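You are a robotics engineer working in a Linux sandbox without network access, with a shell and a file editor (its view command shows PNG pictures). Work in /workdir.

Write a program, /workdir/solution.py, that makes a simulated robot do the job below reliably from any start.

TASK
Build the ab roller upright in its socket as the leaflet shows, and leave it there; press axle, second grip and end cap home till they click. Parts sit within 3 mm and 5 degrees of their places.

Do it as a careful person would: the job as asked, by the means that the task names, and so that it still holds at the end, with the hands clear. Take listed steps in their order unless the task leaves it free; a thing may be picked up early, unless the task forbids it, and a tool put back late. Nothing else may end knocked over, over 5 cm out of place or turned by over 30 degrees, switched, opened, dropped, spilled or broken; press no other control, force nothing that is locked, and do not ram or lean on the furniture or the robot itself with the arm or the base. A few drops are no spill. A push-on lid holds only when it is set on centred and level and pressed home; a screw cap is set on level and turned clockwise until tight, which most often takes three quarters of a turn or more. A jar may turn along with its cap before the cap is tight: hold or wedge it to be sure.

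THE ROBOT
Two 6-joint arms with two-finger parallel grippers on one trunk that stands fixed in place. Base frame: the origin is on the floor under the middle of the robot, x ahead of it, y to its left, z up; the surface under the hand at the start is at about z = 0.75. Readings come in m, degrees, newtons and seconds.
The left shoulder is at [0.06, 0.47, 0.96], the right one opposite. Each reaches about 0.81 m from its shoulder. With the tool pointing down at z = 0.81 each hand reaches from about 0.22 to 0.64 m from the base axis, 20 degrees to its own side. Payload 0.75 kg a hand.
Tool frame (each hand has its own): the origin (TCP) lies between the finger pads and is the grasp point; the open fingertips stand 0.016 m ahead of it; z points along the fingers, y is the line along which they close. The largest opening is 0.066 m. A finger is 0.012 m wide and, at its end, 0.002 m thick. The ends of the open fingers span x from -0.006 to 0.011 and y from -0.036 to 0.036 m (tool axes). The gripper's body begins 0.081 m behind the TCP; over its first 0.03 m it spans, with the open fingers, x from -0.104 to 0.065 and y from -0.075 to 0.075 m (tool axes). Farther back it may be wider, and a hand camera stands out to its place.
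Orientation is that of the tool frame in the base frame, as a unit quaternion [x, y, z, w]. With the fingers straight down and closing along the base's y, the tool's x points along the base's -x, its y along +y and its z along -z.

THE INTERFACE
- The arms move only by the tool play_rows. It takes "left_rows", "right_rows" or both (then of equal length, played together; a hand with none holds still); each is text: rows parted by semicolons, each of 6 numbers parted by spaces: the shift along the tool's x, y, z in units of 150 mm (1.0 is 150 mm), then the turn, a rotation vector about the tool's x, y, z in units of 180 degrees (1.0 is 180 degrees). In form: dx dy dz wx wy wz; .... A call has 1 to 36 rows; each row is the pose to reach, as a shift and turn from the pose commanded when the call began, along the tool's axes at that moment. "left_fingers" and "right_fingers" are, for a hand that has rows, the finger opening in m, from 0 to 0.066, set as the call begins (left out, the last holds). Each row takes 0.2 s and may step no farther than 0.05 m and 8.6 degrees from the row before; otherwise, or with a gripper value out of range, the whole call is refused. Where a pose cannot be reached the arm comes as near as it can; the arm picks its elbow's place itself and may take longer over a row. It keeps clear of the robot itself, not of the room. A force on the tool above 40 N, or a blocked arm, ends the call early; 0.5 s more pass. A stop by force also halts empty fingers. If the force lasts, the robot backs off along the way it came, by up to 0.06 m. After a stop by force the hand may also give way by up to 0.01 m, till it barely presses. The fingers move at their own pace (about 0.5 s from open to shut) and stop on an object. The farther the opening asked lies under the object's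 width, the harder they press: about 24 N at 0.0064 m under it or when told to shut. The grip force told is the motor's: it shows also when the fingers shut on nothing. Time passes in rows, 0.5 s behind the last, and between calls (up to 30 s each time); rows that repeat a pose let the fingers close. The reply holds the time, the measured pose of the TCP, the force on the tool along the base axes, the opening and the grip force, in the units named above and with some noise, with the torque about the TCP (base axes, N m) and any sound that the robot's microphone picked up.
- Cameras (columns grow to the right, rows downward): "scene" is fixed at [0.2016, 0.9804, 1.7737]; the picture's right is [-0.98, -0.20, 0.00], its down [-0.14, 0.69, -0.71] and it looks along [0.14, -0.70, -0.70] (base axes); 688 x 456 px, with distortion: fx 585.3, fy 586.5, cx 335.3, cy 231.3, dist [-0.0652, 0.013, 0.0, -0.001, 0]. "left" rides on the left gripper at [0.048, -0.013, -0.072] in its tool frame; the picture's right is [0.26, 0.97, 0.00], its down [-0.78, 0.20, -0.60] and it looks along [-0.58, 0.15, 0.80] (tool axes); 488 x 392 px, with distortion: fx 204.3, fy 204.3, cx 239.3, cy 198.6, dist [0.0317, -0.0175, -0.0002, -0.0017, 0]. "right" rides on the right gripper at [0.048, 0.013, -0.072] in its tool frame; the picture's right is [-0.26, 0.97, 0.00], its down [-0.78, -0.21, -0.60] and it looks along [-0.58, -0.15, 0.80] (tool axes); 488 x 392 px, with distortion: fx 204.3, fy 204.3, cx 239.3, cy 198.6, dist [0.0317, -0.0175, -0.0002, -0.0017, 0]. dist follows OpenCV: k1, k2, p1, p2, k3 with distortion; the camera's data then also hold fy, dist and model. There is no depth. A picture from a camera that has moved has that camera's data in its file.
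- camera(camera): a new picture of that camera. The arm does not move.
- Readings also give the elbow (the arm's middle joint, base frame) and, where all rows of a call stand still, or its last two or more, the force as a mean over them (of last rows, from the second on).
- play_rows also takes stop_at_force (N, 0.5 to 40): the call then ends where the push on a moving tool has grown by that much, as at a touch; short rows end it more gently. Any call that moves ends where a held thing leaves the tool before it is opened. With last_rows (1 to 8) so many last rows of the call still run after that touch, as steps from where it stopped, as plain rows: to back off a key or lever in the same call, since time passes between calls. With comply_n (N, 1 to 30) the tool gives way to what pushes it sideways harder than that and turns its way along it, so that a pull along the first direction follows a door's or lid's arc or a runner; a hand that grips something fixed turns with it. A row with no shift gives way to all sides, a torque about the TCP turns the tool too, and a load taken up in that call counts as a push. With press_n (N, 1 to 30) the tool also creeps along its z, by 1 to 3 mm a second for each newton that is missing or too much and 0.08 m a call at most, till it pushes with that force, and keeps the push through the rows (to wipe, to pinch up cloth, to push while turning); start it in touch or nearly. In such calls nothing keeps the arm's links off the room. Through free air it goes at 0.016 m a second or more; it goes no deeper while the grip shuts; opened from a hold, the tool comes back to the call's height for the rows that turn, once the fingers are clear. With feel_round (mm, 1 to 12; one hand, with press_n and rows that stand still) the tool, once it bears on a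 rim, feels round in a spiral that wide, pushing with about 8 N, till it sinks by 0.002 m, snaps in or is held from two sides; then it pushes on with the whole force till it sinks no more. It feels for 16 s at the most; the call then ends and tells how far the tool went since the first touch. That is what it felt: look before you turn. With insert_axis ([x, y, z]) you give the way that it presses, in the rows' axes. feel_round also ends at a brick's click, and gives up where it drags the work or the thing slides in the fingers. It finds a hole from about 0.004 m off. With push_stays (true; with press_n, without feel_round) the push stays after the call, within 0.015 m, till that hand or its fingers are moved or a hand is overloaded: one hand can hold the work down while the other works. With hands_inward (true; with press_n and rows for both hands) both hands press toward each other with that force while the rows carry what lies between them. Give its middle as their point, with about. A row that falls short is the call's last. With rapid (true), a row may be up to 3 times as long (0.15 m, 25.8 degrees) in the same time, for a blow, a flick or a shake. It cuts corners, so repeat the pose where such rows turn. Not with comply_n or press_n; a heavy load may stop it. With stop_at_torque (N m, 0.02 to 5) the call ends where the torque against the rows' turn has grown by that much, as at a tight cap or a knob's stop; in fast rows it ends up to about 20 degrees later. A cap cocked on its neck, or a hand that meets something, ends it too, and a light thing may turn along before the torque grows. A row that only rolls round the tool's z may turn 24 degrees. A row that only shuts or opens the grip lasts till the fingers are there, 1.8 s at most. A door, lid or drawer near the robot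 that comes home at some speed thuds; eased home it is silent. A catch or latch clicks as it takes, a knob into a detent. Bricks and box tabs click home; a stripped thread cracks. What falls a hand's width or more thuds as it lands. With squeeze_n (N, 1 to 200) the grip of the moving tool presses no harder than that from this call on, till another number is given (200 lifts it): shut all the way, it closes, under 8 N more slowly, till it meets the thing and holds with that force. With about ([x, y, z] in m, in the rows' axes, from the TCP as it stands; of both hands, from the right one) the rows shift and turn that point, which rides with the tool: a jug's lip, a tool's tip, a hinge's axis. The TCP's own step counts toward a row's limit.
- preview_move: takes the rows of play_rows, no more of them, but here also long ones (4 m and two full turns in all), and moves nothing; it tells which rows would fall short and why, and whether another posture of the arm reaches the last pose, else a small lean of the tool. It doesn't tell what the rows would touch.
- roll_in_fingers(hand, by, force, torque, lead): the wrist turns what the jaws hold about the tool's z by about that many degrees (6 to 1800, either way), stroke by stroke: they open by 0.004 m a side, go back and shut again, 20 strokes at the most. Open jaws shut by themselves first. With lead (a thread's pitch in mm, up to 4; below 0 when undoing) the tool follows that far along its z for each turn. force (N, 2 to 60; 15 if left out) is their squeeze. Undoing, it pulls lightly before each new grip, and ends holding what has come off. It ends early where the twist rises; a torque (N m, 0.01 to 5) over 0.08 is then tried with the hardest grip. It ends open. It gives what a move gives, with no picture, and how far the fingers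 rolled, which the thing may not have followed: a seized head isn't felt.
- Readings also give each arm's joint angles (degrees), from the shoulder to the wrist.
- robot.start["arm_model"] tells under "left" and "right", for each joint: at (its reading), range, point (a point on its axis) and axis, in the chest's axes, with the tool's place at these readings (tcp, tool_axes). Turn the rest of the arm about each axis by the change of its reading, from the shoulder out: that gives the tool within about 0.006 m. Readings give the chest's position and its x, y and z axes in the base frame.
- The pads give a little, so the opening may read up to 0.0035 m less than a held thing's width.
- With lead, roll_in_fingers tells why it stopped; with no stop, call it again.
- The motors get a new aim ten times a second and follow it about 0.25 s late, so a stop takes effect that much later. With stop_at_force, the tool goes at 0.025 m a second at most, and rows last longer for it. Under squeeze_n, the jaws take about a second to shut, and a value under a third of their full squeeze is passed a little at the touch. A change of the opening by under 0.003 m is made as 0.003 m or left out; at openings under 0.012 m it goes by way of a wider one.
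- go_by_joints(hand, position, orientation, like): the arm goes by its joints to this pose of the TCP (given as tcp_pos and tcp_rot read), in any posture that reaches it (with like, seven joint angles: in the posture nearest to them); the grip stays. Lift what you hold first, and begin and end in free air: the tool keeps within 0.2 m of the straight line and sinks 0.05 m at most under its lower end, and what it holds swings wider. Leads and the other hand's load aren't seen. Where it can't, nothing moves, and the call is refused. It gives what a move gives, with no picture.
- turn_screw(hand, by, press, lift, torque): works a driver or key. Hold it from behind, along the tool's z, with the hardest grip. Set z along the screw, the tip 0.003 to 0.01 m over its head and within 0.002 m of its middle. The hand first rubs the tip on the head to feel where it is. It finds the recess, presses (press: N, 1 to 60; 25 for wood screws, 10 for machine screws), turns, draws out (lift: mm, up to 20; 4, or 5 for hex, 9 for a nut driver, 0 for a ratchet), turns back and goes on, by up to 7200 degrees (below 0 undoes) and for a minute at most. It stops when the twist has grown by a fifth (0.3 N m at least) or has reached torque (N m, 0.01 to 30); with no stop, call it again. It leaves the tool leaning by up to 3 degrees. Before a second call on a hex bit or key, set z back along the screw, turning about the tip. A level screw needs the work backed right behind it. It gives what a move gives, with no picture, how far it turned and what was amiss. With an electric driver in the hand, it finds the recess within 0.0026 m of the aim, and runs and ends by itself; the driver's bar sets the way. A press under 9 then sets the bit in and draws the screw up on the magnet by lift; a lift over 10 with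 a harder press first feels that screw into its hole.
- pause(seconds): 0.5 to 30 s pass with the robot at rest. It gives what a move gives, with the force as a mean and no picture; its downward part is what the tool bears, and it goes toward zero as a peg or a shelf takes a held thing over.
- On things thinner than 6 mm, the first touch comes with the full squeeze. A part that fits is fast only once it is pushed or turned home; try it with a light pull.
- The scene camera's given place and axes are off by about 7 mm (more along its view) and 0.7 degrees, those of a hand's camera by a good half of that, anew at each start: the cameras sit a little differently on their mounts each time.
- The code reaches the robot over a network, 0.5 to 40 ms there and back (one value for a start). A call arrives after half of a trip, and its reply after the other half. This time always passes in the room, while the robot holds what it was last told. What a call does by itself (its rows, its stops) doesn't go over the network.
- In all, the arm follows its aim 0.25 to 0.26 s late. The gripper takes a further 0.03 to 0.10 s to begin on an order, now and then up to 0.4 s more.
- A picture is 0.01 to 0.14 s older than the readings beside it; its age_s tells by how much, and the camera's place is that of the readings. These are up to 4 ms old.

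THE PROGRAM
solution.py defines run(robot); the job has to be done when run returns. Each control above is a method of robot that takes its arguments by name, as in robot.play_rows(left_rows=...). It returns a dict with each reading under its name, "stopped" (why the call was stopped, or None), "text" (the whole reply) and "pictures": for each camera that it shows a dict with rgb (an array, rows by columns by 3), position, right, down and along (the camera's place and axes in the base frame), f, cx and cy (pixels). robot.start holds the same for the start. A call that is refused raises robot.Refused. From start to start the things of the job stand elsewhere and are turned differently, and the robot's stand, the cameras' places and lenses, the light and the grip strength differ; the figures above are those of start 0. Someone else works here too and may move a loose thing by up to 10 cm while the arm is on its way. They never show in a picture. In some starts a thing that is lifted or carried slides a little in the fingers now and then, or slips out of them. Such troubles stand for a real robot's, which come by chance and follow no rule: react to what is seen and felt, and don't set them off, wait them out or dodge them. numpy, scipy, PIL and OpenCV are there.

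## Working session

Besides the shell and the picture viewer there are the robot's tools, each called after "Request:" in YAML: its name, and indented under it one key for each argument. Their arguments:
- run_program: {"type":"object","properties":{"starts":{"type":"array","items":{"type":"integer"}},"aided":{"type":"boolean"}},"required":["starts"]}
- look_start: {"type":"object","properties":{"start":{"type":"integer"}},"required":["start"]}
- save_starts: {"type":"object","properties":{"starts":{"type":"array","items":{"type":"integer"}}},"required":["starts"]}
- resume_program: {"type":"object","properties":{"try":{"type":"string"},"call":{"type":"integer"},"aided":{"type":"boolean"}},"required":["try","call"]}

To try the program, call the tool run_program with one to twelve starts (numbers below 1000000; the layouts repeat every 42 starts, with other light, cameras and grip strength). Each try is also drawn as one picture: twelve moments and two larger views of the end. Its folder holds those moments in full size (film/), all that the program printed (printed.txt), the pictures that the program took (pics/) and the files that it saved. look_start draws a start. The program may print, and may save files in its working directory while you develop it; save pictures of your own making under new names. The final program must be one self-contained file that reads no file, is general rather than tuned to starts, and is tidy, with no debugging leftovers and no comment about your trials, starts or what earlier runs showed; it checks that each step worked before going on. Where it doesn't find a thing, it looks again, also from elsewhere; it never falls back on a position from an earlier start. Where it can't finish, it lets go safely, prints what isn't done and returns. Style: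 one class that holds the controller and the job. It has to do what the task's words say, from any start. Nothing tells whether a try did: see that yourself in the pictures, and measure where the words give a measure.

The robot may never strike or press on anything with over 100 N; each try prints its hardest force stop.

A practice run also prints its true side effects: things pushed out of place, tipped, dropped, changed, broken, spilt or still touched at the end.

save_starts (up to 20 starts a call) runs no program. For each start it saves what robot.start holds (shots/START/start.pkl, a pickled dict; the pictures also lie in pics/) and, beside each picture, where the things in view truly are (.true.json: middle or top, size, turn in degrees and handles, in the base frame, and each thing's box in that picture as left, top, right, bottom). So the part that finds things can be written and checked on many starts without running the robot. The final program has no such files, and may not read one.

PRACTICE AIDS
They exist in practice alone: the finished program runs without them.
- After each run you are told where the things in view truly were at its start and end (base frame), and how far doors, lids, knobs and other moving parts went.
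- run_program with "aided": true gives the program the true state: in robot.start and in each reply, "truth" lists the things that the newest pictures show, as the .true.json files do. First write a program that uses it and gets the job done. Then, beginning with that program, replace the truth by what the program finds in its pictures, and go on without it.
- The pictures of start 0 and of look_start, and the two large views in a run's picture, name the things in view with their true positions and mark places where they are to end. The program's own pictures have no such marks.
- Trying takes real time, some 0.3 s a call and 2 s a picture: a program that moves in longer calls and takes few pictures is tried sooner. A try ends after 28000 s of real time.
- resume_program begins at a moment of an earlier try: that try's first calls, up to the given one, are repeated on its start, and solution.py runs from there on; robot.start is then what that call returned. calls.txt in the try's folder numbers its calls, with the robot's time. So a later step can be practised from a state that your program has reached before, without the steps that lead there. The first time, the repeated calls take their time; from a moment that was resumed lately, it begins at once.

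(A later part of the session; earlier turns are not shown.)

```bash
cd /workdir && ls -la . src
```

```text
.:
total 984
drwxr-xr-x  8 agent agent   4096 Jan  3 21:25 .
drwxr-xr-x 22 root  root    4096 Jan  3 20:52 ..
-rw-r--r--  1 agent agent    762 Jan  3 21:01 an1.py
-rw-r--r--  1 agent agent    764 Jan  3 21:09 an2.py
-rw-r--r--  1 agent agent   3432 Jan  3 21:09 an3.py
-rw-r--r--  1 agent agent   1424 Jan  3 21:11 an4.py
-rw-r--r--  1 agent agent   3139 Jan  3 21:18 an5.py
-rw-r--r--  1 agent agent   3326 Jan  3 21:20 an6.py
-rw-r--r--  1 agent agent   3003 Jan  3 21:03 base.py
-rw-r--r--  1 agent agent   1410 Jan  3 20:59 kin.py
-rw-r--r--  1 agent agent    766 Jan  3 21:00 mont.py
drwxr-xr-x  2 agent agent   4096 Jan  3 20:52 pics
-rw-r--r--  1 agent agent 900219 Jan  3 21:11 poses.pkl
drwxr-xr-x 12 agent agent   4096 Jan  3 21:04 runs
drwxr-xr-x 42 agent agent   4096 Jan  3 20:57 shots
-rw-r--r--  1 agent agent   6155 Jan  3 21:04 solution.py
drwxr-xr-x  2 agent agent   4096 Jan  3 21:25 src
drwxr-xr-x  3 agent agent   4096 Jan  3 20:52 start0
-rw-r--r--  1 agent agent    259 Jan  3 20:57 tr.py
drwxr-xr-x  2 agent agent   4096 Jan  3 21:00 v
-rw-r--r--  1 agent agent  13019 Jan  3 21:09 vis0.py
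-rw-r--r--  1 agent agent    463 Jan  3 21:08 zoom.py

src:
total 36
drwxr-xr-x 2 agent agent  4096 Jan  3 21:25 .
drwxr-xr-x 8 agent agent  4096 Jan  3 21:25 ..
-rw-r--r-- 1 agent agent 11621 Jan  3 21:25 a_geom.py
-rw-r--r-- 1 agent agent 16360 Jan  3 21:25 b_vision.py
```

```bash
cd /workdir && cat src/a_geom.py
```

```text
"""Build the twin-wheel ab roller upright in its socket.

The hand cameras first survey the board. The parts have known shapes, so the same
pictures also calibrate each arm's joint offsets and camera mount. Every part is then
picked by the hand that suits it best and lined up over the stack while the other hand
watches from the side. Lengths are in metres, angles in radians, poses are 4 x 4 matrices.
"""
from types import SimpleNamespace as Record

import cv2
import numpy as np
from scipy.spatial.transform import Rotation

MM = 0.001
DEG = np.pi / 180
X, Y, Z = np.eye(3)

# ---------------------------------------------------------------- the robot

SIDES = {"left": 1, "right": -1}
SHOULDER = np.array([0.06, 0.47, 0.96])
UPPER_ARM, FOREARM, HAND, CROOK = 0.30583, 0.30009, 0.19976, 11.207 * DEG
JOINT_LOW = np.array([-110, -70, 27, -168, 13, -168]) * DEG
JOINT_HIGH = np.array([110, 67, 160, 168, 102, 168]) * DEG
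JOINT_PLAY = np.array([0.1, 0.65, 0.3, 0.15, 0.28, 0.12]) * DEG  # half the friction dead band
JOINT_STIFFNESS = np.array([43, 265, 227, 78, 37, 10.0])  # N m / rad
WIDE_OPEN = 0.066

# Tool-frame geometry in mm. For a finger, y counts outward from its pad.
FINGER_EDGE = np.array([(13.03, 11.8, -6.01), (8.67, 0.36, 17.56), (-1.18, -0.05, 16.56),
                        (-20.74, 5.31, -38.14)]) * MM - Z * MM
FINGER_HULL = np.array([(-4, -1.5, 18), (10, -1.5, 18), (-4, 3, 18), (10, 3, 18), (-31, 1, -62),
                        (20, 0, -62), (22, 32, -34), (23, 38, -50), (25, 32, -70), (-22, 36, -36)]) * MM
FINGER_BALLS = np.array([(7.5, 1, 15, 1.5), (-1.5, 1, 15, 1.5), (6, 4, 6, 4), (-1, 4, 6, 4), (4, 7, -6, 8),
                         (-3, 7, -6, 8), (0, 12, -22, 15), (-2, 19, -40, 21), (-4, 19, -60, 25)]) * MM
BODY_BALLS = np.array([(0, -56, -98, 32), (0, -20, -102, 30), (0, 20, -102, 30), (0, 56, -98, 32),
                       (0, 0, -140, 42), (0, 0, -190, 45), (-45, 0, -118, 26), (-85, 0, -118, 36),
                       (56, 0, -82, 26)]) * MM

# ---------------------------------------------------------------- the kit

TABLE_Z, BOARD_Z = 0.750, 0.762
NOTHING, DARK, STEEL, WOOD, ORANGE, YELLOW, RED = range(7)

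# Every part is turned about its z axis: a list of (material, closed profile of (r, z) in mm).
SHAPES = {
    "socket": [(WOOD, [(18.8, 0), (31.9, 0), (31.9, 33.8), (18.8, 33.8)])],
    "stack": [(DARK, [(0, 0), (17.1, 0), (17.1, 96), (17.4, 100), (0, 100)])],
    "axle": [(STEEL, [(0, 0), (4.7, 0), (6, 1.3), (6, 45), (8, 45), (8, 184.5), (5.7, 187), (0, 187)])],
    "guard": [(DARK, [(9, 0), (26, 0), (27.1, 1.1), (27.1, 10.9), (26, 12), (9, 12), (8.3, 11), (8.3, 1)])],
    "wheel": [(ORANGE, [(8.5, 0), (17, 0), (17, 28), (8.5, 28)]),
              (ORANGE, [(55, 0.7), (65.8, 0.7), (65.8, 27.3), (55, 27.3)]),
              (DARK, [(65.8, 0.7), (71.7, 0), (75.2, 4.6), (75.2, 23.4), (71.7, 28), (65.8, 27.3)])],
    "spacer": [(YELLOW, [(8.5, 0), (15, 0), (15.7, 1), (15.7, 15), (15, 16), (8.5, 16)])],
    "grip": [(DARK, [(0, 0), (17.1, 0), (17.1, 86), (14, 86), (14, 95), (12.5, 97), (0, 97)])],
    "cap": [(RED, [(0, 0), (17.3, 0), (17.3, 11.7), (15.3, 14), (0, 14)])],
}
LYING = ("axle", "grip")
# The leaflet's steps: the part and the height of its lower end above the board.
STEPS = [("axle", 0.055), ("guard", 0.100), ("wheel", 0.112), ("spacer", 0.140),
         ("wheel", 0.156), ("guard", 0.184), ("grip", 0.196), ("cap", 0.282)]
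PRESSED = ("axle", "grip", "cap")
# Where a part is held: its width there, heights on its axis, and depth on the pads (tool z).
HOLDS = {"axle": (0.016, (0.105, 0.125), 0.004), "guard": (0.054, (0.007, 0.009), 0.010),
         "wheel": (0.034, (0.021,), 0.006), "spacer": (0.031, (0.010,), 0.009),
         "grip": (0.034, (0.045, 0.060, 0.072), 0.005), "cap": (0.0346, (0.008, 0.010), 0.010)}
# The board and what is fixed to it, in its own frame: origin at the socket, x away from the robot.
BOARD_MIDDLE, BOARD_HALF = np.array([-0.02, 0, -0.006]), np.array([0.13, 0.37, 0.006])
FIXTURES = [((0.065, -0.14, 0.011), (0.008, 0.008, 0.012)), ((-0.112, 0.035, 0.011), (0.017, 0.006, 0.012)),
            ((-0.112, -0.06, 0.011), (0.017, 0.006, 0.012))]
CRADLE = np.array([-0.111, 0.005, 0.018])

CELL = 0.002
GRID = np.stack(np.meshgrid(np.arange(0.14, 0.84, CELL), np.arange(-0.7, 0.7, CELL), indexing="ij"), -1)


# ---------------------------------------------------------------- geometry

def unit(v):
    return v / np.maximum(np.linalg.norm(v, axis=-1, keepdims=True), 1e-12)


def shift(offset):
    offset = np.asarray(offset, float)
    pose = np.tile(np.eye(4), offset.shape[:-1] + (1, 1))
    pose[..., :3, 3] = offset
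    return pose


def turn(axis, angle):
    """Pose(s) turned about a coordinate axis."""
    angle = np.asarray(angle, float)
    i, j = (np.argmax(axis) + 1) % 3, (np.argmax(axis) + 2) % 3
    pose = np.tile(np.eye(4), angle.shape + (1, 1))
    pose[..., i, i] = pose[..., j, j] = np.cos(angle)
    pose[..., j, i] = np.sin(angle)
    pose[..., i, j] = -np.sin(angle)
    return pose


def pose_of(position, axes):
    pose = shift(position)
    pose[..., :3, :3] = axes
    return pose


def twist(motion, pivot):
    """The pose change for a shift and a rotation vector about a pivot."""
    return pose_of(pivot + motion[:3], Rotation.from_rotvec(motion[3:]).as_matrix()) @ shift(-pivot)


def apply(pose, points):
    return points @ np.swapaxes(pose[..., :3, :3], -1, -2) + (
        pose[:3, 3] if pose.ndim == 2 else pose[..., None, :3, 3])


def local(pose, points):
    return (points - pose[:3, 3]) @ pose[:3, :3]


def lattice(*axes):
    return np.stack(np.meshgrid(*axes, indexing="ij"), -1).reshape(-1, len(axes))


def ramp(value, zero, one):
    return np.clip((value - zero) / (one - zero), 0, 1)


def wrap(angle, period=2 * np.pi):
    return (angle + period / 2) % period - period / 2


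def heading(v):
    return np.arctan2(v[..., 1], v[..., 0])


# ---------------------------------------------------------------- kinematics

def links(arm, q):
    """Frames at the shoulder, the elbow, the wrist and the tool."""
    base = shift(arm.shoulder) @ turn(Z, q[..., 0])
    elbow = base @ turn(Y, q[..., 1] + CROOK) @ shift(UPPER_ARM * Z) @ turn(Y, q[..., 2] - CROOK)
    wrist = elbow @ shift(FOREARM * Z) @ turn(Z, q[..., 3]) @ turn(Y, q[..., 4])
    return base, elbow, wrist, wrist @ shift(HAND * Z) @ turn(Z, q[..., 5])


def forward(arm, q):
    return links(arm, q)[3]


def inverse(arm, tool):
    """Joint angles for tool poses, with the elbow up and the wrist bent forward."""
    wrist = tool[..., :3, 3] - HAND * tool[..., :3, 2] - arm.shoulder
    cosine = ((wrist ** 2).sum(-1) - UPPER_ARM ** 2 - FOREARM ** 2) / (2 * UPPER_ARM * FOREARM)
    bend = np.arccos(np.clip(cosine, -1, 1))
    lean = (np.arctan2(np.hypot(wrist[..., 0], wrist[..., 1]), wrist[..., 2])
            - np.arctan2(FOREARM * np.sin(bend), UPPER_ARM + FOREARM * np.cos(bend)))
    m = turn(Y, -lean - bend) @ turn(Z, -heading(wrist)) @ tool
    return np.stack([heading(wrist), lean - CROOK, bend + CROOK, heading(m[..., 2]),
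                     np.arccos(np.clip(m[..., 2, 2], -1, 1)), np.arctan2(m[..., 2, 1], -m[..., 2, 0])], -1)


def jacobian(arm, q):
    base, elbow, wrist, tool = links(arm, q)
    joints = [(base, 2), (base, 1), (elbow, 1), (elbow, 2), (wrist, 1), (wrist, 2)]
    return np.array([np.r_[np.cross(f[:3, k], tool[:3, 3] - f[:3, 3]), f[:3, k]] for f, k in joints]).T


def strain(q):
    """How awkward postures are: 0 when easy, infinite when out of reach."""
    cost = (2 * ramp(q[..., 2], 55 * DEG, 27 * DEG) ** 2 + 2 * ramp(q[..., 4], 30 * DEG, 13 * DEG) ** 2
            + ramp(np.abs(q[..., [3, 5]]).max(-1), 145 * DEG, 168 * DEG) + 0.1 * np.abs(q[..., [3, 5]]).sum(-1))
    return np.where(((q > JOINT_LOW) & (q < JOINT_HIGH)).all(-1), cost, np.inf)


def arm_balls(arm, q, opening):
    """Balls that cover the arm: centres (postures, balls, 3) and radii. The fingers come first."""
    base, elbow, wrist, tool = links(arm, np.atleast_2d(q))
    finger = FINGER_BALLS + [0, opening / 2, 0, 0]
    hand = np.vstack([finger, finger * [1, -1, 1, 1], BODY_BALLS])
    u = np.linspace(0.1, 1, 5)[:, None]
    bones = [a[:, None, :3, 3] * (1 - u) + b[:, None, :3, 3] * u for a, b in ((wrist, elbow), (base, elbow))]
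    return np.concatenate([apply(tool, hand[:, :3])] + bones, 1), np.r_[hand[:, 3], np.full(10, 0.05)]


# ---------------------------------------------------------------- parts

def segments(kind, height=0.0):
    """A part's profile as rows of r0, z0, r1, z1, material."""
    return np.array([[*(np.array(profile[k - 1] + profile[k]) * MM + [0, height, 0, height]), material]
                     for material, profile in SHAPES[kind] for k in range(len(profile))])


def new_part(kind, pose):
    profile = segments(kind)
    radius, length = profile[:, :2].max(0)
    return Record(kind=kind, pose=pose, profile=profile, radius=radius, length=length, spokes=None,
                  drums=[(radius, 0.0, length)], pivot=Z * length / 2, carrier=None)


def middle(part):
    return apply(part.pose, Z * part.length / 2)


def part_balls(part):
    """Balls that roughly fill a part, in its own frame: centres and one radius."""
    radius = min(part.radius, part.length / 2)
    u = np.linspace(0, 1, 16)
    out = part.radius - radius
    return np.c_[out * np.cos(2 * np.pi * u), out * np.sin(2 * np.pi * u),
                 radius + u * (part.length - 2 * radius)], radius


def outside(excess):
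    """Signed distance from how far a point lies beyond each pair of faces."""
    return np.linalg.norm(np.maximum(excess, 0), axis=-1) + np.minimum(excess.max(-1), 0)


def part_distance(part, points):
    p = local(part.pose, points)
    r, z = np.hypot(p[..., 0], p[..., 1]), p[..., 2]
    return np.min([outside(np.stack([r - radius, np.maximum(low - z, z - high)], -1))
                   for radius, low, high in part.drums], 0)


def box_distance(box, points):
    pose, half = box
    return outside(np.abs(local(pose, points)) - half)


def ray_hits(part, eye, rays):
    """Depth and material where rays from the eye first meet a part."""
    o, rays = local(part.pose, eye), rays @ part.pose[:3, :3]
    depth, material = np.full(len(rays), np.inf), np.zeros(len(rays), int)
    away = o - Z * part.length / 2
    near = away @ away - (rays @ away) ** 2 < part.radius ** 2 + part.length ** 2 / 4
    if near.any():
        dx, dy, dz = rays[near].T[..., None]
        r0, z0, r1, z1, stuff = part.profile.T
        flat = np.abs(z1 - z0) < 1e-9
        slope = (r1 - r0) / np.where(flat, 1, z1 - z0)
        width = r0 + slope * (o[2] - z0)
        a = dx ** 2 + dy ** 2 - (slope * dz) ** 2
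        b = o[0] * dx + o[1] * dy - width * slope * dz
        with np.errstate(all="ignore"):
            root = np.sqrt(b * b - a * (o[0] ** 2 + o[1] ** 2 - width ** 2))
            t = (z0 - o[2]) / dz
            r = np.hypot(o[0] + t * dx, o[1] + t * dy)
            hits = np.where(flat & (t > 0) & ((r - r0) * (r - r1) <= 0), t, np.inf)
            for t in ((-b - root) / a, (-b + root) / a):
                z = o[2] + t * dz
                hits = np.minimum(hits, np.where(~flat & (t > 0) & ((z - z0) * (z - z1) <= 0), t, np.inf))
        depth[near] = hits.min(1)
        material[near] = np.where(np.isfinite(depth[near]), stuff[hits.argmin(1)], NOTHING)
    return depth, material


def cast(parts, eye, rays):
    depth, material = np.array([ray_hits(part, eye, rays) for part in parts]).transpose(1, 0, 2)
    first = depth.argmin(0), np.arange(len(rays))
    return depth[first], material[first].astype(int)
```

```bash
cd /workdir && cat src/b_vision.py
```

```text
# ---------------------------------------------------------------- pictures

def colour_maps(image):
    """How much each pixel looks like each material, 0 to 1. The layer of NOTHING holds the brightness."""
    hue, saturation, value = cv2.split(cv2.cvtColor(cv2.GaussianBlur(image, (0, 0), 0.6), cv2.COLOR_RGB2HSV))
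    hue = (hue + 90) % 360 - 90
    light = value / np.percentile(value, 85)
    vivid = ramp(saturation, 0.35, 0.5) * ramp(light, 0.2, 0.35)
    return np.stack([
        value,
        ramp(light, 0.58, 0.42) * ramp(saturation * light, 0.22, 0.12),
        ramp(light, 0.42, 0.55) * ramp(saturation, 0.29, 0.2),
        ramp(hue, 22, 29) * ramp(hue, 60, 50) * ramp(saturation, 0.15, 0.32) * ramp(light, 0.25, 0.4),
        vivid * ramp(hue, 8, 13) * ramp(hue, 32, 27),
        vivid * ramp(hue + 15 * (saturation - 0.6), 38, 43) * ramp(hue, 72, 62),
        vivid * ramp(hue, -22, -12) * ramp(hue, 14, 9)], -1).astype(np.float32)


def pixel(lens, points):
    """Pixels of points given in the camera's frame."""
    depth = np.maximum(points[..., 2], MM)
    x, y = np.clip(points[..., 0] / depth, -9, 9), np.clip(points[..., 1] / depth, -9, 9)
    k1, k2, p1, p2, k3 = lens.distortion
    r2 = np.minimum(x * x + y * y, 2.8)
    gain = 1 + r2 * (k1 + r2 * (k2 + r2 * k3))
    return np.stack([x * gain + 2 * p1 * x * y + p2 * (r2 + 2 * x * x),
                     y * gain + 2 * p2 * x * y + p1 * (r2 + 2 * y * y)], -1) * lens.focal + lens.centre


def project(view, points):
    return pixel(view.lens, local(view.pose, points))


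def sample(image, pixels):
    spots = pixels.reshape(-1, pixels.shape[-2], 2).astype(np.float32)
    values = cv2.remap(image, spots, None, cv2.INTER_LINEAR, borderMode=cv2.BORDER_REPLICATE)
    return values.reshape(pixels.shape[:-1] + image.shape[2:])


def hide_fingers(mask, lens, tool, opening):
    """Blank the fingers of a tool, whose pose is given in the camera's frame."""
    for side in (-1, 1):
        corners = apply(tool, (FINGER_HULL + Y * opening / 2) * [1, side, 1])
        corners = corners[corners[:, 2] > 0.004]
        if len(corners) > 2:
            cv2.fillConvexPoly(mask, cv2.convexHull(pixel(lens, corners).astype(np.int32)), 0)


def open_mask(lens, tool, opening):
    mask = np.zeros(lens.size, np.float32)
    mask[3:-3, 3:-3] = 1
    hide_fingers(mask, lens, tool, opening)
    return mask


def camera_offset(view, brightness):
    """Where the camera sits against its stated place, judged by the open fingers' outline."""
    u = np.r_[np.linspace(0, 0.92, 14), np.linspace(1.2, 1.8, 6), np.linspace(2.05, 2.99, 20)]
    k, tool = u.astype(int), np.linalg.inv(view.arm.stated_mount)
    along = FINGER_EDGE[k + 1] - FINGER_EDGE[k]
    edge = FINGER_EDGE[k] + (u - k)[:, None] * along + Y * view.opening / 2
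    best = np.zeros(3)
    for span, count, gap in ((16 * MM, 27, 3.0), (1.5 * MM, 13, 1.0)):
        offsets = best + lattice(*[np.linspace(-span, span, count)] * 3)
        score = 0
        for side in (-1, 1):
            at, ahead = (pixel(view.lens, apply(tool, p * [1, side, 1] - offsets[:, None]))
                         for p in (edge, edge + 0.01 * along))
            out = unit(ahead - at)[..., ::-1] * [-side, side] * gap
            score = score + (sample(brightness, at + out) - sample(brightness, at - out)).mean(1)
        best = offsets[score.argmax()]
    return best


def contour(part, view):
    """Points and tangents on a part's rims and flanks, about three pixels apart."""
    eye = local(part.pose, view.pose[:3, 3])
    density = view.lens.focal[0] / max(0.05, np.linalg.norm(eye - Z * part.length / 2)) / 3
    points, tangents = [], []
    for r0, z0, r1, z1, _ in part.profile:
        if r1 > 0:
            a = np.linspace(0, 2 * np.pi, int(np.clip(2 * np.pi * r1 * density, 12, 120)), endpoint=False)
            points.append(np.c_[r1 * np.cos(a), r1 * np.sin(a), np.full(len(a), z1)])
            tangents.append(np.c_[-np.sin(a), np.cos(a), np.zeros(len(a))])
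        if abs(z1 - z0) > 0.005 and np.hypot(*eye[:2]) > max(r0, r1):
            count = int(np.clip(abs(z1 - z0) * density, 1, 60))
            u = (np.arange(count) + 0.5) / count
            r = r0 + u * (r1 - r0)
            for side in (-1, 1):
                a = heading(eye) + side * np.arccos(r / np.hypot(*eye[:2]))
                points.append(np.c_[r * np.cos(a), r * np.sin(a), z0 + u * (z1 - z0)])
                tangents.append(np.tile(Z, (count, 1)))
    return apply(part.pose, np.vstack(points)), np.vstack(tangents) @ part.pose[:3, :3].T


def outline(view, part, scene):
    """Where a part should show a border of its colour: points, outward pixel normals, materials."""
    points, tangents = contour(part, view)
    keep = sample(view.mask, project(view, points)) > 0.9
    points, tangents = points[keep], tangents[keep]
    eye = view.pose[:3, 3]
    rays = unit(points - eye)
    across = unit(np.cross(rays, tangents))
    scene = [part] + [other for other in scene if other is not part]
    (depth_a, a), (depth_b, b) = (cast(scene, eye, rays + side * 0.001 * across) for side in (-1, 1))
    keep = (a != b) & (np.abs(np.minimum(depth_a, depth_b) - np.linalg.norm(points - eye, axis=1)) < 0.012)
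    flip = (b == DARK) | ((a != DARK) & (b > a))
    material = np.where(flip, b, a)
    keep &= material != ORANGE  # spokes, which are not modelled, break these borders up
    at = project(view, points)
    normals = unit(project(view, points + 1e-4 * tangents) - at)[:, ::-1] * [-1, 1]
    outward = ((project(view, points + 1e-4 * across) - at) * normals).sum(1) > 0
    normals[outward == flip] *= -1
    return points[keep], normals[keep], material[keep]


def contrast(view, at, normals, material):
    """How much the picture looks like a border of the given material at these pixels, 0 to 1."""
    inner, outer = sample(view.maps, at - 1.6 * normals), sample(view.maps, at + 1.6 * normals)
    layer = np.broadcast_to(material, inner.shape[:-1])[..., None]
    score = ramp(np.take_along_axis(inner - outer, layer, -1)[..., 0], 0, 0.6)
    darker = (outer[..., NOTHING] - inner[..., NOTHING]) / (outer[..., NOTHING] + 0.08)
    score = np.where(material == DARK, ramp(darker, 0.03, 0.35), score)
    if (material == STEEL).any():
        along = normals[..., ::-1] * [-1, 1]
        step = np.mean([sample(view.image, at + k * along + 0.6 * normals)
                        - sample(view.image, at + k * along - 0.6 * normals) for k in (-2, 0, 2)], 0)
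        score = np.where(material == STEEL, np.tanh(np.linalg.norm(step, axis=-1) / 0.12), score)
    return score


def agreement(views, part, scene, moves=np.eye(4)[None]):
    """The share of a part's outline that the pictures bear out, after each of the given small moves."""
    total, count = np.zeros(len(moves)), 4
    for view in views:
        points, normals, material = outline(view, part, scene)
        if len(points):
            at = project(view, apply(moves, points))
            total += (contrast(view, at, normals, material) * sample(view.mask, at)).sum(1)
            count += len(points)
    return total / count


def search(views, part, scene, axes, spans, steps):
    """Try a lattice of shifts and turns along the given axes, and move the part to the best."""
    motions = lattice(*[np.arange(-round(span / step), round(span / step) + 1) * step
                        for span, step in zip(spans, steps)])
    pivot = apply(part.pose, part.pivot)
    moves = pose_of(pivot + motions[:, :3] @ axes.T,
                    Rotation.from_rotvec(motions[:, 3:] @ axes.T).as_matrix()) @ shift(-pivot)
    remote = ((motions / np.maximum(spans, steps)) ** 2).sum(1)
    part.pose = moves[np.argmax(agreement(views, part, scene, moves) - 0.03 * remote)] @ part.pose


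def edges(view, part, scene, reach):
    """Match a part's outline to edges within reach (pixels): points, pixels, normals, weights."""
    points, normals, material = outline(view, part, scene)
    at = project(view, points)
    if not len(points):
        return points, at, normals, np.zeros(0)
    offsets = np.arange(-reach - 1.5, reach + 1.6, 0.5)
    line = at + offsets[:, None, None] * normals
    along = normals[:, ::-1] * [-1, 1]
    colour = np.mean([sample(view.image, line + k * along) for k in (-1, 0, 1)], 0)
    slope = np.linalg.norm(colour[3:-1] - colour[1:-3] + (colour[4:] - colour[:-4]) / 2, axis=-1) / 2
    before, here, after, offsets, line = slope[:-2], slope[1:-1], slope[2:], offsets[3:-3], line[3:-3]
    score = (np.minimum(here, 0.15 + 0.1 * here) * (here >= before) * (here > after) * sample(view.mask, line)
             * contrast(view, line, normals, material) * np.exp(-0.5 * (offsets[:, None] / reach) ** 2))
    score[(np.abs(offsets[:, None]) > 1.1) & (material == STEEL)] = 0  # steel is streaked with highlights
    best = score.argmax(0), np.arange(len(points))
    offset = offsets[best[0]] + 0.25 * ((before - after) / np.minimum(before - 2 * here + after, -1e-9))[best]
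    offset += 0.2 * (material == DARK)  # blur eats into dark things
    weight = ramp(score[best], 0, 0.08)
    keep = weight > 0.15
    return points[keep], (at + offset[:, None] * normals)[keep], normals[keep], weight[keep]


def loosen(node, spread, axes=np.eye(3)):
    """Let a fit move a part or a view by about this much along and about the given axes."""
    node.basis, node.moved = np.kron(np.eye(2), axes) * spread, np.zeros(6)
    return node


def adjust(views, parts, scene, free, reaches, match=edges):
    """Move the free nodes (parts, views, arms) until the parts' outlines lie on the pictures' edges."""
    ends = np.cumsum([0] + [len(node.moved) for node in free])
    slots = {id(node): slice(a, b) for node, a, b in zip(free, ends, ends[1:])}
    for reach in reaches:
        rows, misses, weights = [], [], []
        for view in views:
            for part in parts:
                points, found, normals, weight = match(view, part, scene, reach)
                at = project(view, points)
                pull = np.stack([((project(view, points + 1e-5 * e) - at) * normals).sum(1) / 1e-5
                                 for e in (X, Y, Z)], 1)
                block = np.zeros((len(points), ends[-1]))
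                for node, sign in ((part, 1), (part.carrier, 1), (view, -1)):
                    if id(node) in slots:
                        effect = sign * np.c_[pull, np.cross(points - apply(node.pose, node.pivot), pull)]
                        block[:, slots[id(node)]] += effect @ node.basis
                        if node is view and id(view.arm) in slots:
                            block[:, slots[id(view.arm)]] += effect @ view.link
                rows.append(block)
                misses.append(((found - at) * normals).sum(1))
                weights.append(weight)
        rows, misses, weights = np.vstack(rows), np.concatenate(misses), np.concatenate(weights)
        moved = np.concatenate([node.moved for node in free])
        step = np.zeros_like(moved)
        for scale in np.geomspace(reach, max(0.5, reach / 5), 5):
            trust = weights / (1 + ((misses - rows @ step) / scale) ** 2) ** 2 / max(1, scale) ** 2
            step = np.linalg.solve(rows.T * trust @ rows + np.eye(len(step)), rows.T @ (trust * misses) - moved)
        for node in free:
            node.moved = node.moved + step[slots[id(node)]]
        for node in parts + views:
            if id(node) in slots:
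                motion = node.basis @ step[slots[id(node)]]
                if id(getattr(node, "arm", None)) in slots:
                    motion += node.link @ step[slots[id(node.arm)]]
                change = twist(motion, apply(node.pose, node.pivot))
                for rider in [node] + [part for part in parts if part.carrier is node]:
                    rider.pose = change @ rider.pose


def from_above(view, image, height):
    """A picture laid out on the grid at a height, and where the view has something to say."""
    at = project(view, np.dstack([GRID, np.full(GRID.shape[:2], height)]))
    return sample(image, at), sample(view.mask, at)


def plan_view(views, material, height):
    """The mean of the views' colour maps on the grid, and where any of them sees it."""
    layers = [from_above(view, np.ascontiguousarray(view.maps[..., material]), height) for view in views]
    seen = sum(mask for _, mask in layers)
    return sum(layer * mask for layer, mask in layers) / (seen + 1e-3), np.minimum(seen, 1)


def mean_under(plan, stencil):
    values, seen = plan
    stencil = (stencil / stencil.sum()).astype(np.float32)
    return cv2.filter2D(values * seen, -1, stencil) / np.maximum(cv2.filter2D(seen, -1, stencil), 0.6)


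def ring(inner, outer):
    r = CELL * np.hypot(*np.ogrid[-40:41, -40:41])
    return (r >= inner * MM) & (r <= outer * MM)


def bar(length, width, angle, aside=0):
    """A rectangular stencil (mm) lying along a heading, set off to its left."""
    size = int(np.hypot(length / 2, width / 2 + abs(aside)) * MM / CELL) + 1
    x, y = np.ogrid[-size:size + 1, -size:size + 1]
    along, across = x * np.cos(angle) + y * np.sin(angle), y * np.cos(angle) - x * np.sin(angle)
    return (np.abs(along) * CELL <= length * MM / 2) & (np.abs(across * CELL - aside * MM) <= width * MM / 2)


def streak_maps(views, height):
    """Cosine and sine of twice the heading of colourless streaks, weighted by their strength."""
    total, seen = 0, 0
    for view in views:
        plain = cv2.erode(1 - view.maps[..., [DARK, WOOD, ORANGE, YELLOW, RED]].max(-1), np.ones((3, 3)))
        layers, mask = from_above(view, np.dstack([view.maps[..., NOTHING], plain]), height)
        gx, gy = np.gradient(layers[..., 0])
        total = total + np.array([gy * gy - gx * gx, -2 * gx * gy]) / (gx * gx + gy * gy + 1e-3) * layers[..., 1] * mask
        seen = seen + mask
    return [(layer / (seen + 1e-3), np.minimum(seen, 1)) for layer in total]


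def likeness(views, kind):
    """How much each grid cell looks like the middle of such a part, and its heading there."""
    if kind in LYING:
        angles = np.arange(0, 180, 4 if kind == "axle" else 10) * DEG
        if kind == "axle":
            cosine, sine = streak_maps(views, 0.775)
            scores = [mean_under((cosine[0] * float(np.cos(2 * a)) + sine[0] * float(np.sin(2 * a)), sine[1]),
                                 bar(185, 12, a)) * 2 for a in angles]
        else:
            plan = plan_view(views, DARK, 0.776)
            scores = [mean_under(plan, bar(96, 28, a)) - 0.3 * (mean_under(plan, bar(70, 12, a, 36))
                      + mean_under(plan, bar(70, 12, a, -36))) for a in angles]
        return np.max(scores, 0), angles[np.argmax(scores, 0)]
    material, height, body, around = {
        "socket": (WOOD, 0.792, (21, 30), (46, 60)), "wheel": (ORANGE, 0.789, (56, 64), (69, 78)),
        "guard": (DARK, 0.771, (12, 26), (34, 42)), "spacer": (YELLOW, 0.775, (8, 15), (26, 34)),
        "cap": (RED, 0.772, (0, 16), (28, 38))}[kind]
    plan = plan_view(views, material, height)
    score = mean_under(plan, ring(*body)) - mean_under(plan, ring(*around))
    if kind == "socket":
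        score += 0.5 * (mean_under(plan_view(views, DARK, 0.8), ring(0, 15)) - 0.7)
    return score, np.zeros_like(score)


def candidates(views, kind, count, least=0.25):
    """The likeliest places of such a part, as (score, xy, heading)."""
    score, angle = likeness(views, kind)
    found = []
    while len(found) < count and score.max() > least:
        cell = np.unravel_index(score.argmax(), score.shape)
        found.append((score[cell], GRID[cell], angle[cell]))
        score[np.linalg.norm(GRID - GRID[cell], axis=-1) < 0.035] = 0
    return found


def spoke_heading(views, pose):
    """The heading of a level wheel's spokes, within a quarter turn."""
    a, r = lattice(np.arange(360) * DEG, [0.026, 0.034, 0.042]).T
    points = apply(pose, Z * 0.019) + np.c_[r * np.cos(a), r * np.sin(a), 0 * a]
    total, seen = np.zeros(90), np.full(90, 1e-3)
    for view in views:
        at = project(view, points)
        maps, mask = sample(view.maps, at), sample(view.mask, at)
        total += (maps[:, ORANGE] * maps[:, NOTHING] * mask).reshape(4, 90, 3).sum((0, 2))
        seen += mask.reshape(4, 90, 3).sum((0, 2))
    return np.angle((total / seen * np.exp(4j * np.arange(90) * DEG)).sum()) / 4
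```

```bash
cd /workdir && cat base.py kin.py tr.py mont.py zoom.py; cat solution.py | tail -60; ls runs runs/008_start8 | head -40
```

```text
import numpy as np, pickle, time
from scipy.spatial.transform import Rotation as Rot

DOWN = np.diag([-1.0, 1.0, -1.0])
def rz(d): return Rot.from_euler('z', d, degrees=True).as_matrix()
def ry(d): return Rot.from_euler('y', d, degrees=True).as_matrix()
def rx(d): return Rot.from_euler('x', d, degrees=True).as_matrix()

class Dev:
    def __init__(s, robot):
        s.r = robot; s.last = robot.start; s.log = [('start', {}, robot.start, None)]
        s.cmd = {h: s.pose(h) for h in ('left', 'right')}
    def pose(s, h):
        return np.array(s.last[h + '_tcp_pos']), Rot.from_quat(s.last[h + '_tcp_rot']).as_matrix()
    def call(s, name, **kw):
        t = time.time()
        r = getattr(s.r, name)(**kw)
        if 'left_tcp_pos' in r: s.last = r
        s.log.append((name, kw, r, dict(s.cmd)))
        s.dt = time.time() - t
        return r
    def move(s, h, p, R=None, v=0.03, w=7.0, hold=0, fingers=None, **kw):
        p = np.array(p, float)
        p0, R0 = s.cmd[h]
        R = R0 if R is None else R
        rv = Rot.from_matrix(R0.T @ R).as_rotvec()
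        n = int(max(1, np.ceil(np.linalg.norm(p - p0) / v), np.ceil(np.degrees(np.linalg.norm(rv)) / w)))
        path = [(p0 + (p - p0) * k / n, R0 @ Rot.from_rotvec(rv * k / n).as_matrix()) for k in range(1, n + 1)] + [(p, R)] * hold
        return s.play(h, path, fingers, **kw)
    def play(s, h, path, fingers=None, **kw):
        for i in range(0, len(path), 36):
            p0, R0 = s.cmd[h]
            rows = ';'.join(' '.join('%.6f' % x for x in np.r_[R0.T @ (q - p0) / 0.15, Rot.from_matrix(R0.T @ Q).as_rotvec() / np.pi]) for q, Q in path[i:i + 36])
            a = {h + '_rows': rows}
            if fingers is not None: a[h + '_fingers'] = fingers
            s.cmd[h] = path[i:i + 36][-1]
            r = s.call('play_rows', **a, **kw)
            if r['stopped']: print('STOPPED', r['stopped']); break
        return r
    def show(s, h, tag=''):
        p, R = s.pose(h); c, C = s.cmd[h]
        print(tag, 't%.1f' % s.last['t'], 'p', (p * 1000).round(1), 'err', ((p - c) * 1000).round(1), 'rot', np.degrees(Rot.from_matrix(R @ C.T).as_rotvec()).round(2), 'F', s.last[h + '_ft_force'], 'o', s.last[h + '_opening'], s.last[h + '_finger_force'], 'q', s.last[h + '_joint angles'])
    def cam(s, c): return s.call('camera', camera=c)['pictures'][c]
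    def save(s): pickle.dump(s.log, open('log.pkl', 'wb'))
    def jmove(s, h, q, fingers=None, hold=2):
        q0 = s.q[h] if hasattr(s, 'q') and h in s.q else ik(h, *s.cmd[h])[0]
        if not hasattr(s, 'q'): s.q = {}
        n = 1
        while True:
            path = [fk(h, q0 + (q - q0) * k / n) for k in range(n + 1)]
            if all(np.linalg.norm(a[0] - b[0]) < 0.035 and Rot.from_matrix(a[1].T @ b[1]).magnitude() < 0.13 for a, b in zip(path, path[1:])): break
            n += 1
        s.q[h] = q
        r = s.play(h, path[1:] + [path[-1]] * hold, fingers)
        if 'out of reach' in r['text']: print(r['text']); raise Exception
        return r
import numpy as np
from scipy.spatial.transform import Rotation as Rot
def rz(d): return Rot.from_euler('z', d, degrees=True).as_matrix()
def ry(d): return Rot.from_euler('y', d, degrees=True).as_matrix()
def rx(d): return Rot.from_euler('x', d, degrees=True).as_matrix()
SH = {'left': np.array([0.06, 0.47, 0.96]), 'right': np.array([0.06, -0.47, 0.96])}
L1, L2, L3, BEND = 0.30585, 0.3, 0.1997, 11.22
def ik(h, p, R):
    w = np.asarray(p) - L3 * R[:, 2] - SH[h]
    d = np.linalg.norm(w)
    yaw = np.degrees(np.arctan2(w[1], w[0]))
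    c = np.clip((d * d - L1 * L1 - L2 * L2) / (2 * L1 * L2), -1, 1)
    e = np.arccos(c)
    a = np.degrees(np.arctan2(np.hypot(w[0], w[1]), w[2]) - np.arctan2(L2 * np.sin(e), L1 + L2 * c))
    M = (rz(yaw) @ ry(a + np.degrees(e))).T @ R
    q6 = np.degrees(np.arccos(np.clip(M[2, 2], -1, 1)))
    q5 = np.degrees(np.arctan2(M[1, 2], M[0, 2])); q7 = np.degrees(np.arctan2(M[2, 1], -M[2, 0]))
    return np.array([yaw, a - BEND, np.degrees(e) + BEND, q5, q6, q7]), d
def fk(h, q):
    A = rz(q[0]); U = A @ ry(q[1] + BEND); F = A @ ry(q[1] + q[2]); R = F @ rz(q[3]) @ ry(q[4]) @ rz(q[5])
    return SH[h] + L1 * U[:, 2] + L2 * F[:, 2] + L3 * R[:, 2], R
def tool(az, tilt, roll=0):
    """fingers lean by tilt from straight down toward azimuth az"""
    return rz(az) @ ry(180 - tilt) @ rz(roll)
def azim(h, p): return np.degrees(np.arctan2(p[1] - SH[h][1], p[0] - SH[h][0]))
import json, numpy as np
def truth(i):
    out={}
    for c in ['scene','left','right']:
        for t in json.load(open(f'/workdir/shots/{i}/pics/000_{c}.true.json'))['things']:
            out[(t['name'],tuple(t['centre']))]=t
    return list(out.values())
import sys, cv2, numpy as np, glob, os
def mont(ims, out, cols=3, labels=None, scale=1.0):
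    ims=[cv2.resize(i,None,fx=scale,fy=scale,interpolation=cv2.INTER_CUBIC if scale>1 else cv2.INTER_AREA) if scale!=1 else i.copy() for i in ims]
    H=max(i.shape[0] for i in ims); W=max(i.shape[1] for i in ims)
    rows=(len(ims)+cols-1)//cols
    o=np.zeros((rows*H,min(cols,len(ims))*W,3),np.uint8)
    for k,i in enumerate(ims):
        if labels: cv2.putText(i,str(labels[k]),(3,14),0,0.5,(0,255,0),1)
        o[k//cols*H:k//cols*H+i.shape[0],k%cols*W:k%cols*W+i.shape[1]]=i
    cv2.imwrite(out,o)
if __name__=='__main__':
    fs=sys.argv[4:]
    mont([cv2.imread(f) for f in fs],sys.argv[1],int(sys.argv[2]),[os.path.basename(f)[:-4] for f in fs],float(sys.argv[3]))
import sys,cv2,numpy as np
from mont import mont
# zoom.py out cols scale gamma file:x0,y0,w,h ...
ims=[];lab=[]
s=float(sys.argv[3]); g=float(sys.argv[4])
for a in sys.argv[5:]:
    f,b=a.split(':'); x,y,w,h=map(int,b.split(','))
    im=cv2.imread(f)[y:y+h,x:x+w]
    im=(255*(im/255.)**g).astype(np.uint8)
    ims.append(cv2.resize(im,None,fx=s,fy=s,interpolation=cv2.INTER_CUBIC)); lab.append(f.split('/')[-1]+':'+b)
mont(ims,sys.argv[1],int(sys.argv[2]),lab)
            if fingers is not None: a[h + '_fingers'] = fingers
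            s.cmd[h] = path[i:i + 36][-1]
            r = s.call('play_rows', **a, **kw)
            if r['stopped']: print('STOPPED', r['stopped']); break
        return r
    def show(s, h, tag=''):
        p, R = s.pose(h); c, C = s.cmd[h]
        print(tag, 't%.1f' % s.last['t'], 'p', (p * 1000).round(1), 'err', ((p - c) * 1000).round(1), 'rot', np.degrees(Rot.from_matrix(R @ C.T).as_rotvec()).round(2), 'F', s.last[h + '_ft_force'], 'o', s.last[h + '_opening'], s.last[h + '_finger_force'], 'q', s.last[h + '_joint angles'])
    def cam(s, c): return s.call('camera', camera=c)['pictures'][c]
    def save(s): pickle.dump(s.log, open('log.pkl', 'wb'))
    def jmove(s, h, q, fingers=None, hold=2):
        q0 = s.q[h] if hasattr(s, 'q') and h in s.q else ik(h, *s.cmd[h])[0]
        if not hasattr(s, 'q'): s.q = {}
        n = 1
        while True:
            path = [fk(h, q0 + (q - q0) * k / n) for k in range(n + 1)]
            if all(np.linalg.norm(a[0] - b[0]) < 0.035 and Rot.from_matrix(a[1].T @ b[1]).magnitude() < 0.13 for a, b in zip(path, path[1:])): break
            n += 1
        s.q[h] = q
        r = s.play(h, path[1:] + [path[-1]] * hold, fingers)
        if 'out of reach' in r['text']: print(r['text']); raise Exception
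        return r

def run(robot):
    d = Dev(robot)
    rng = np.random.default_rng(1)
    try:
        PARK = {'left': [0.25, 0.55, 1.05], 'right': [0.25, -0.55, 1.05]}
        def view(p, tilt, daz=0, roll=0, pic=True, fingers=None):
            p = np.array(p, float)
            R = tool(azim(h, p) + daz, tilt, roll)
            q, dist = ik(h, p, R)
            if dist > 0.595 or q[4] < 12 or q[4] > 120 or abs(q[5]) > 170: return False
            d.jmove(h, q, fingers)
            if pic: d.cam(h)
            return True
        for h in PARK: view(PARK[h], 0, pic=False)
        T = {}
        d.cam('scene')
        for t in robot.start['truth']: T.setdefault(t['name'], []).append(np.array(t['centre']))
        S = T['capped roller grip'][0] * [1, 1, 0]
        for h, sg in (('right', -1), ('left', 1)):
            for o in (0.0, 0.014, 0.03, 0.045, 0.054, 0.066):
                view([0.35, sg * 0.25, 0.9], -10, fingers=o)
            for y in (0.4, 0.25, 0.1):
                p = [0.3, sg * y, 1.05]
                view(p, 0, -azim(h, p))
            W = sorted(T['roller wheel'], key=lambda c: -sg * c[1])[0]
            view(W + [0, 0, 0.15], 0)
            view(W + [0, 0, 0.05], 0); view(W + [0, 0, 0.06], 15, 0, 90); view(W + [0, 0, 0.06], 20, 0, 160); view(W + [0, 0, 0.07], 25)
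            view(W + [0, 0, 0.2], 0)
            n = 0
            for k in range(2000):
                p = S + [rng.uniform(-0.12, 0.03), sg * rng.uniform(-0.03, 0.2), rng.uniform(0.93, 1.05)]
                roll = rng.uniform(-165, 165)
                n += view(p, rng.uniform(-10, 20 if abs(roll) < 70 else 50), rng.uniform(-30, 30), roll)
                if n >= 22: break
            view(PARK[h], 0, pic=False)
    finally:
        d.save()
runs:
004_start0
005_start0
006_start0
006_start4
007_start16
007_start33
007_start8
008_start16
008_start33
008_start8

runs/008_start8:
calls.txt
film
film.png
log.pkl
pics
printed.txt
solution.py
```

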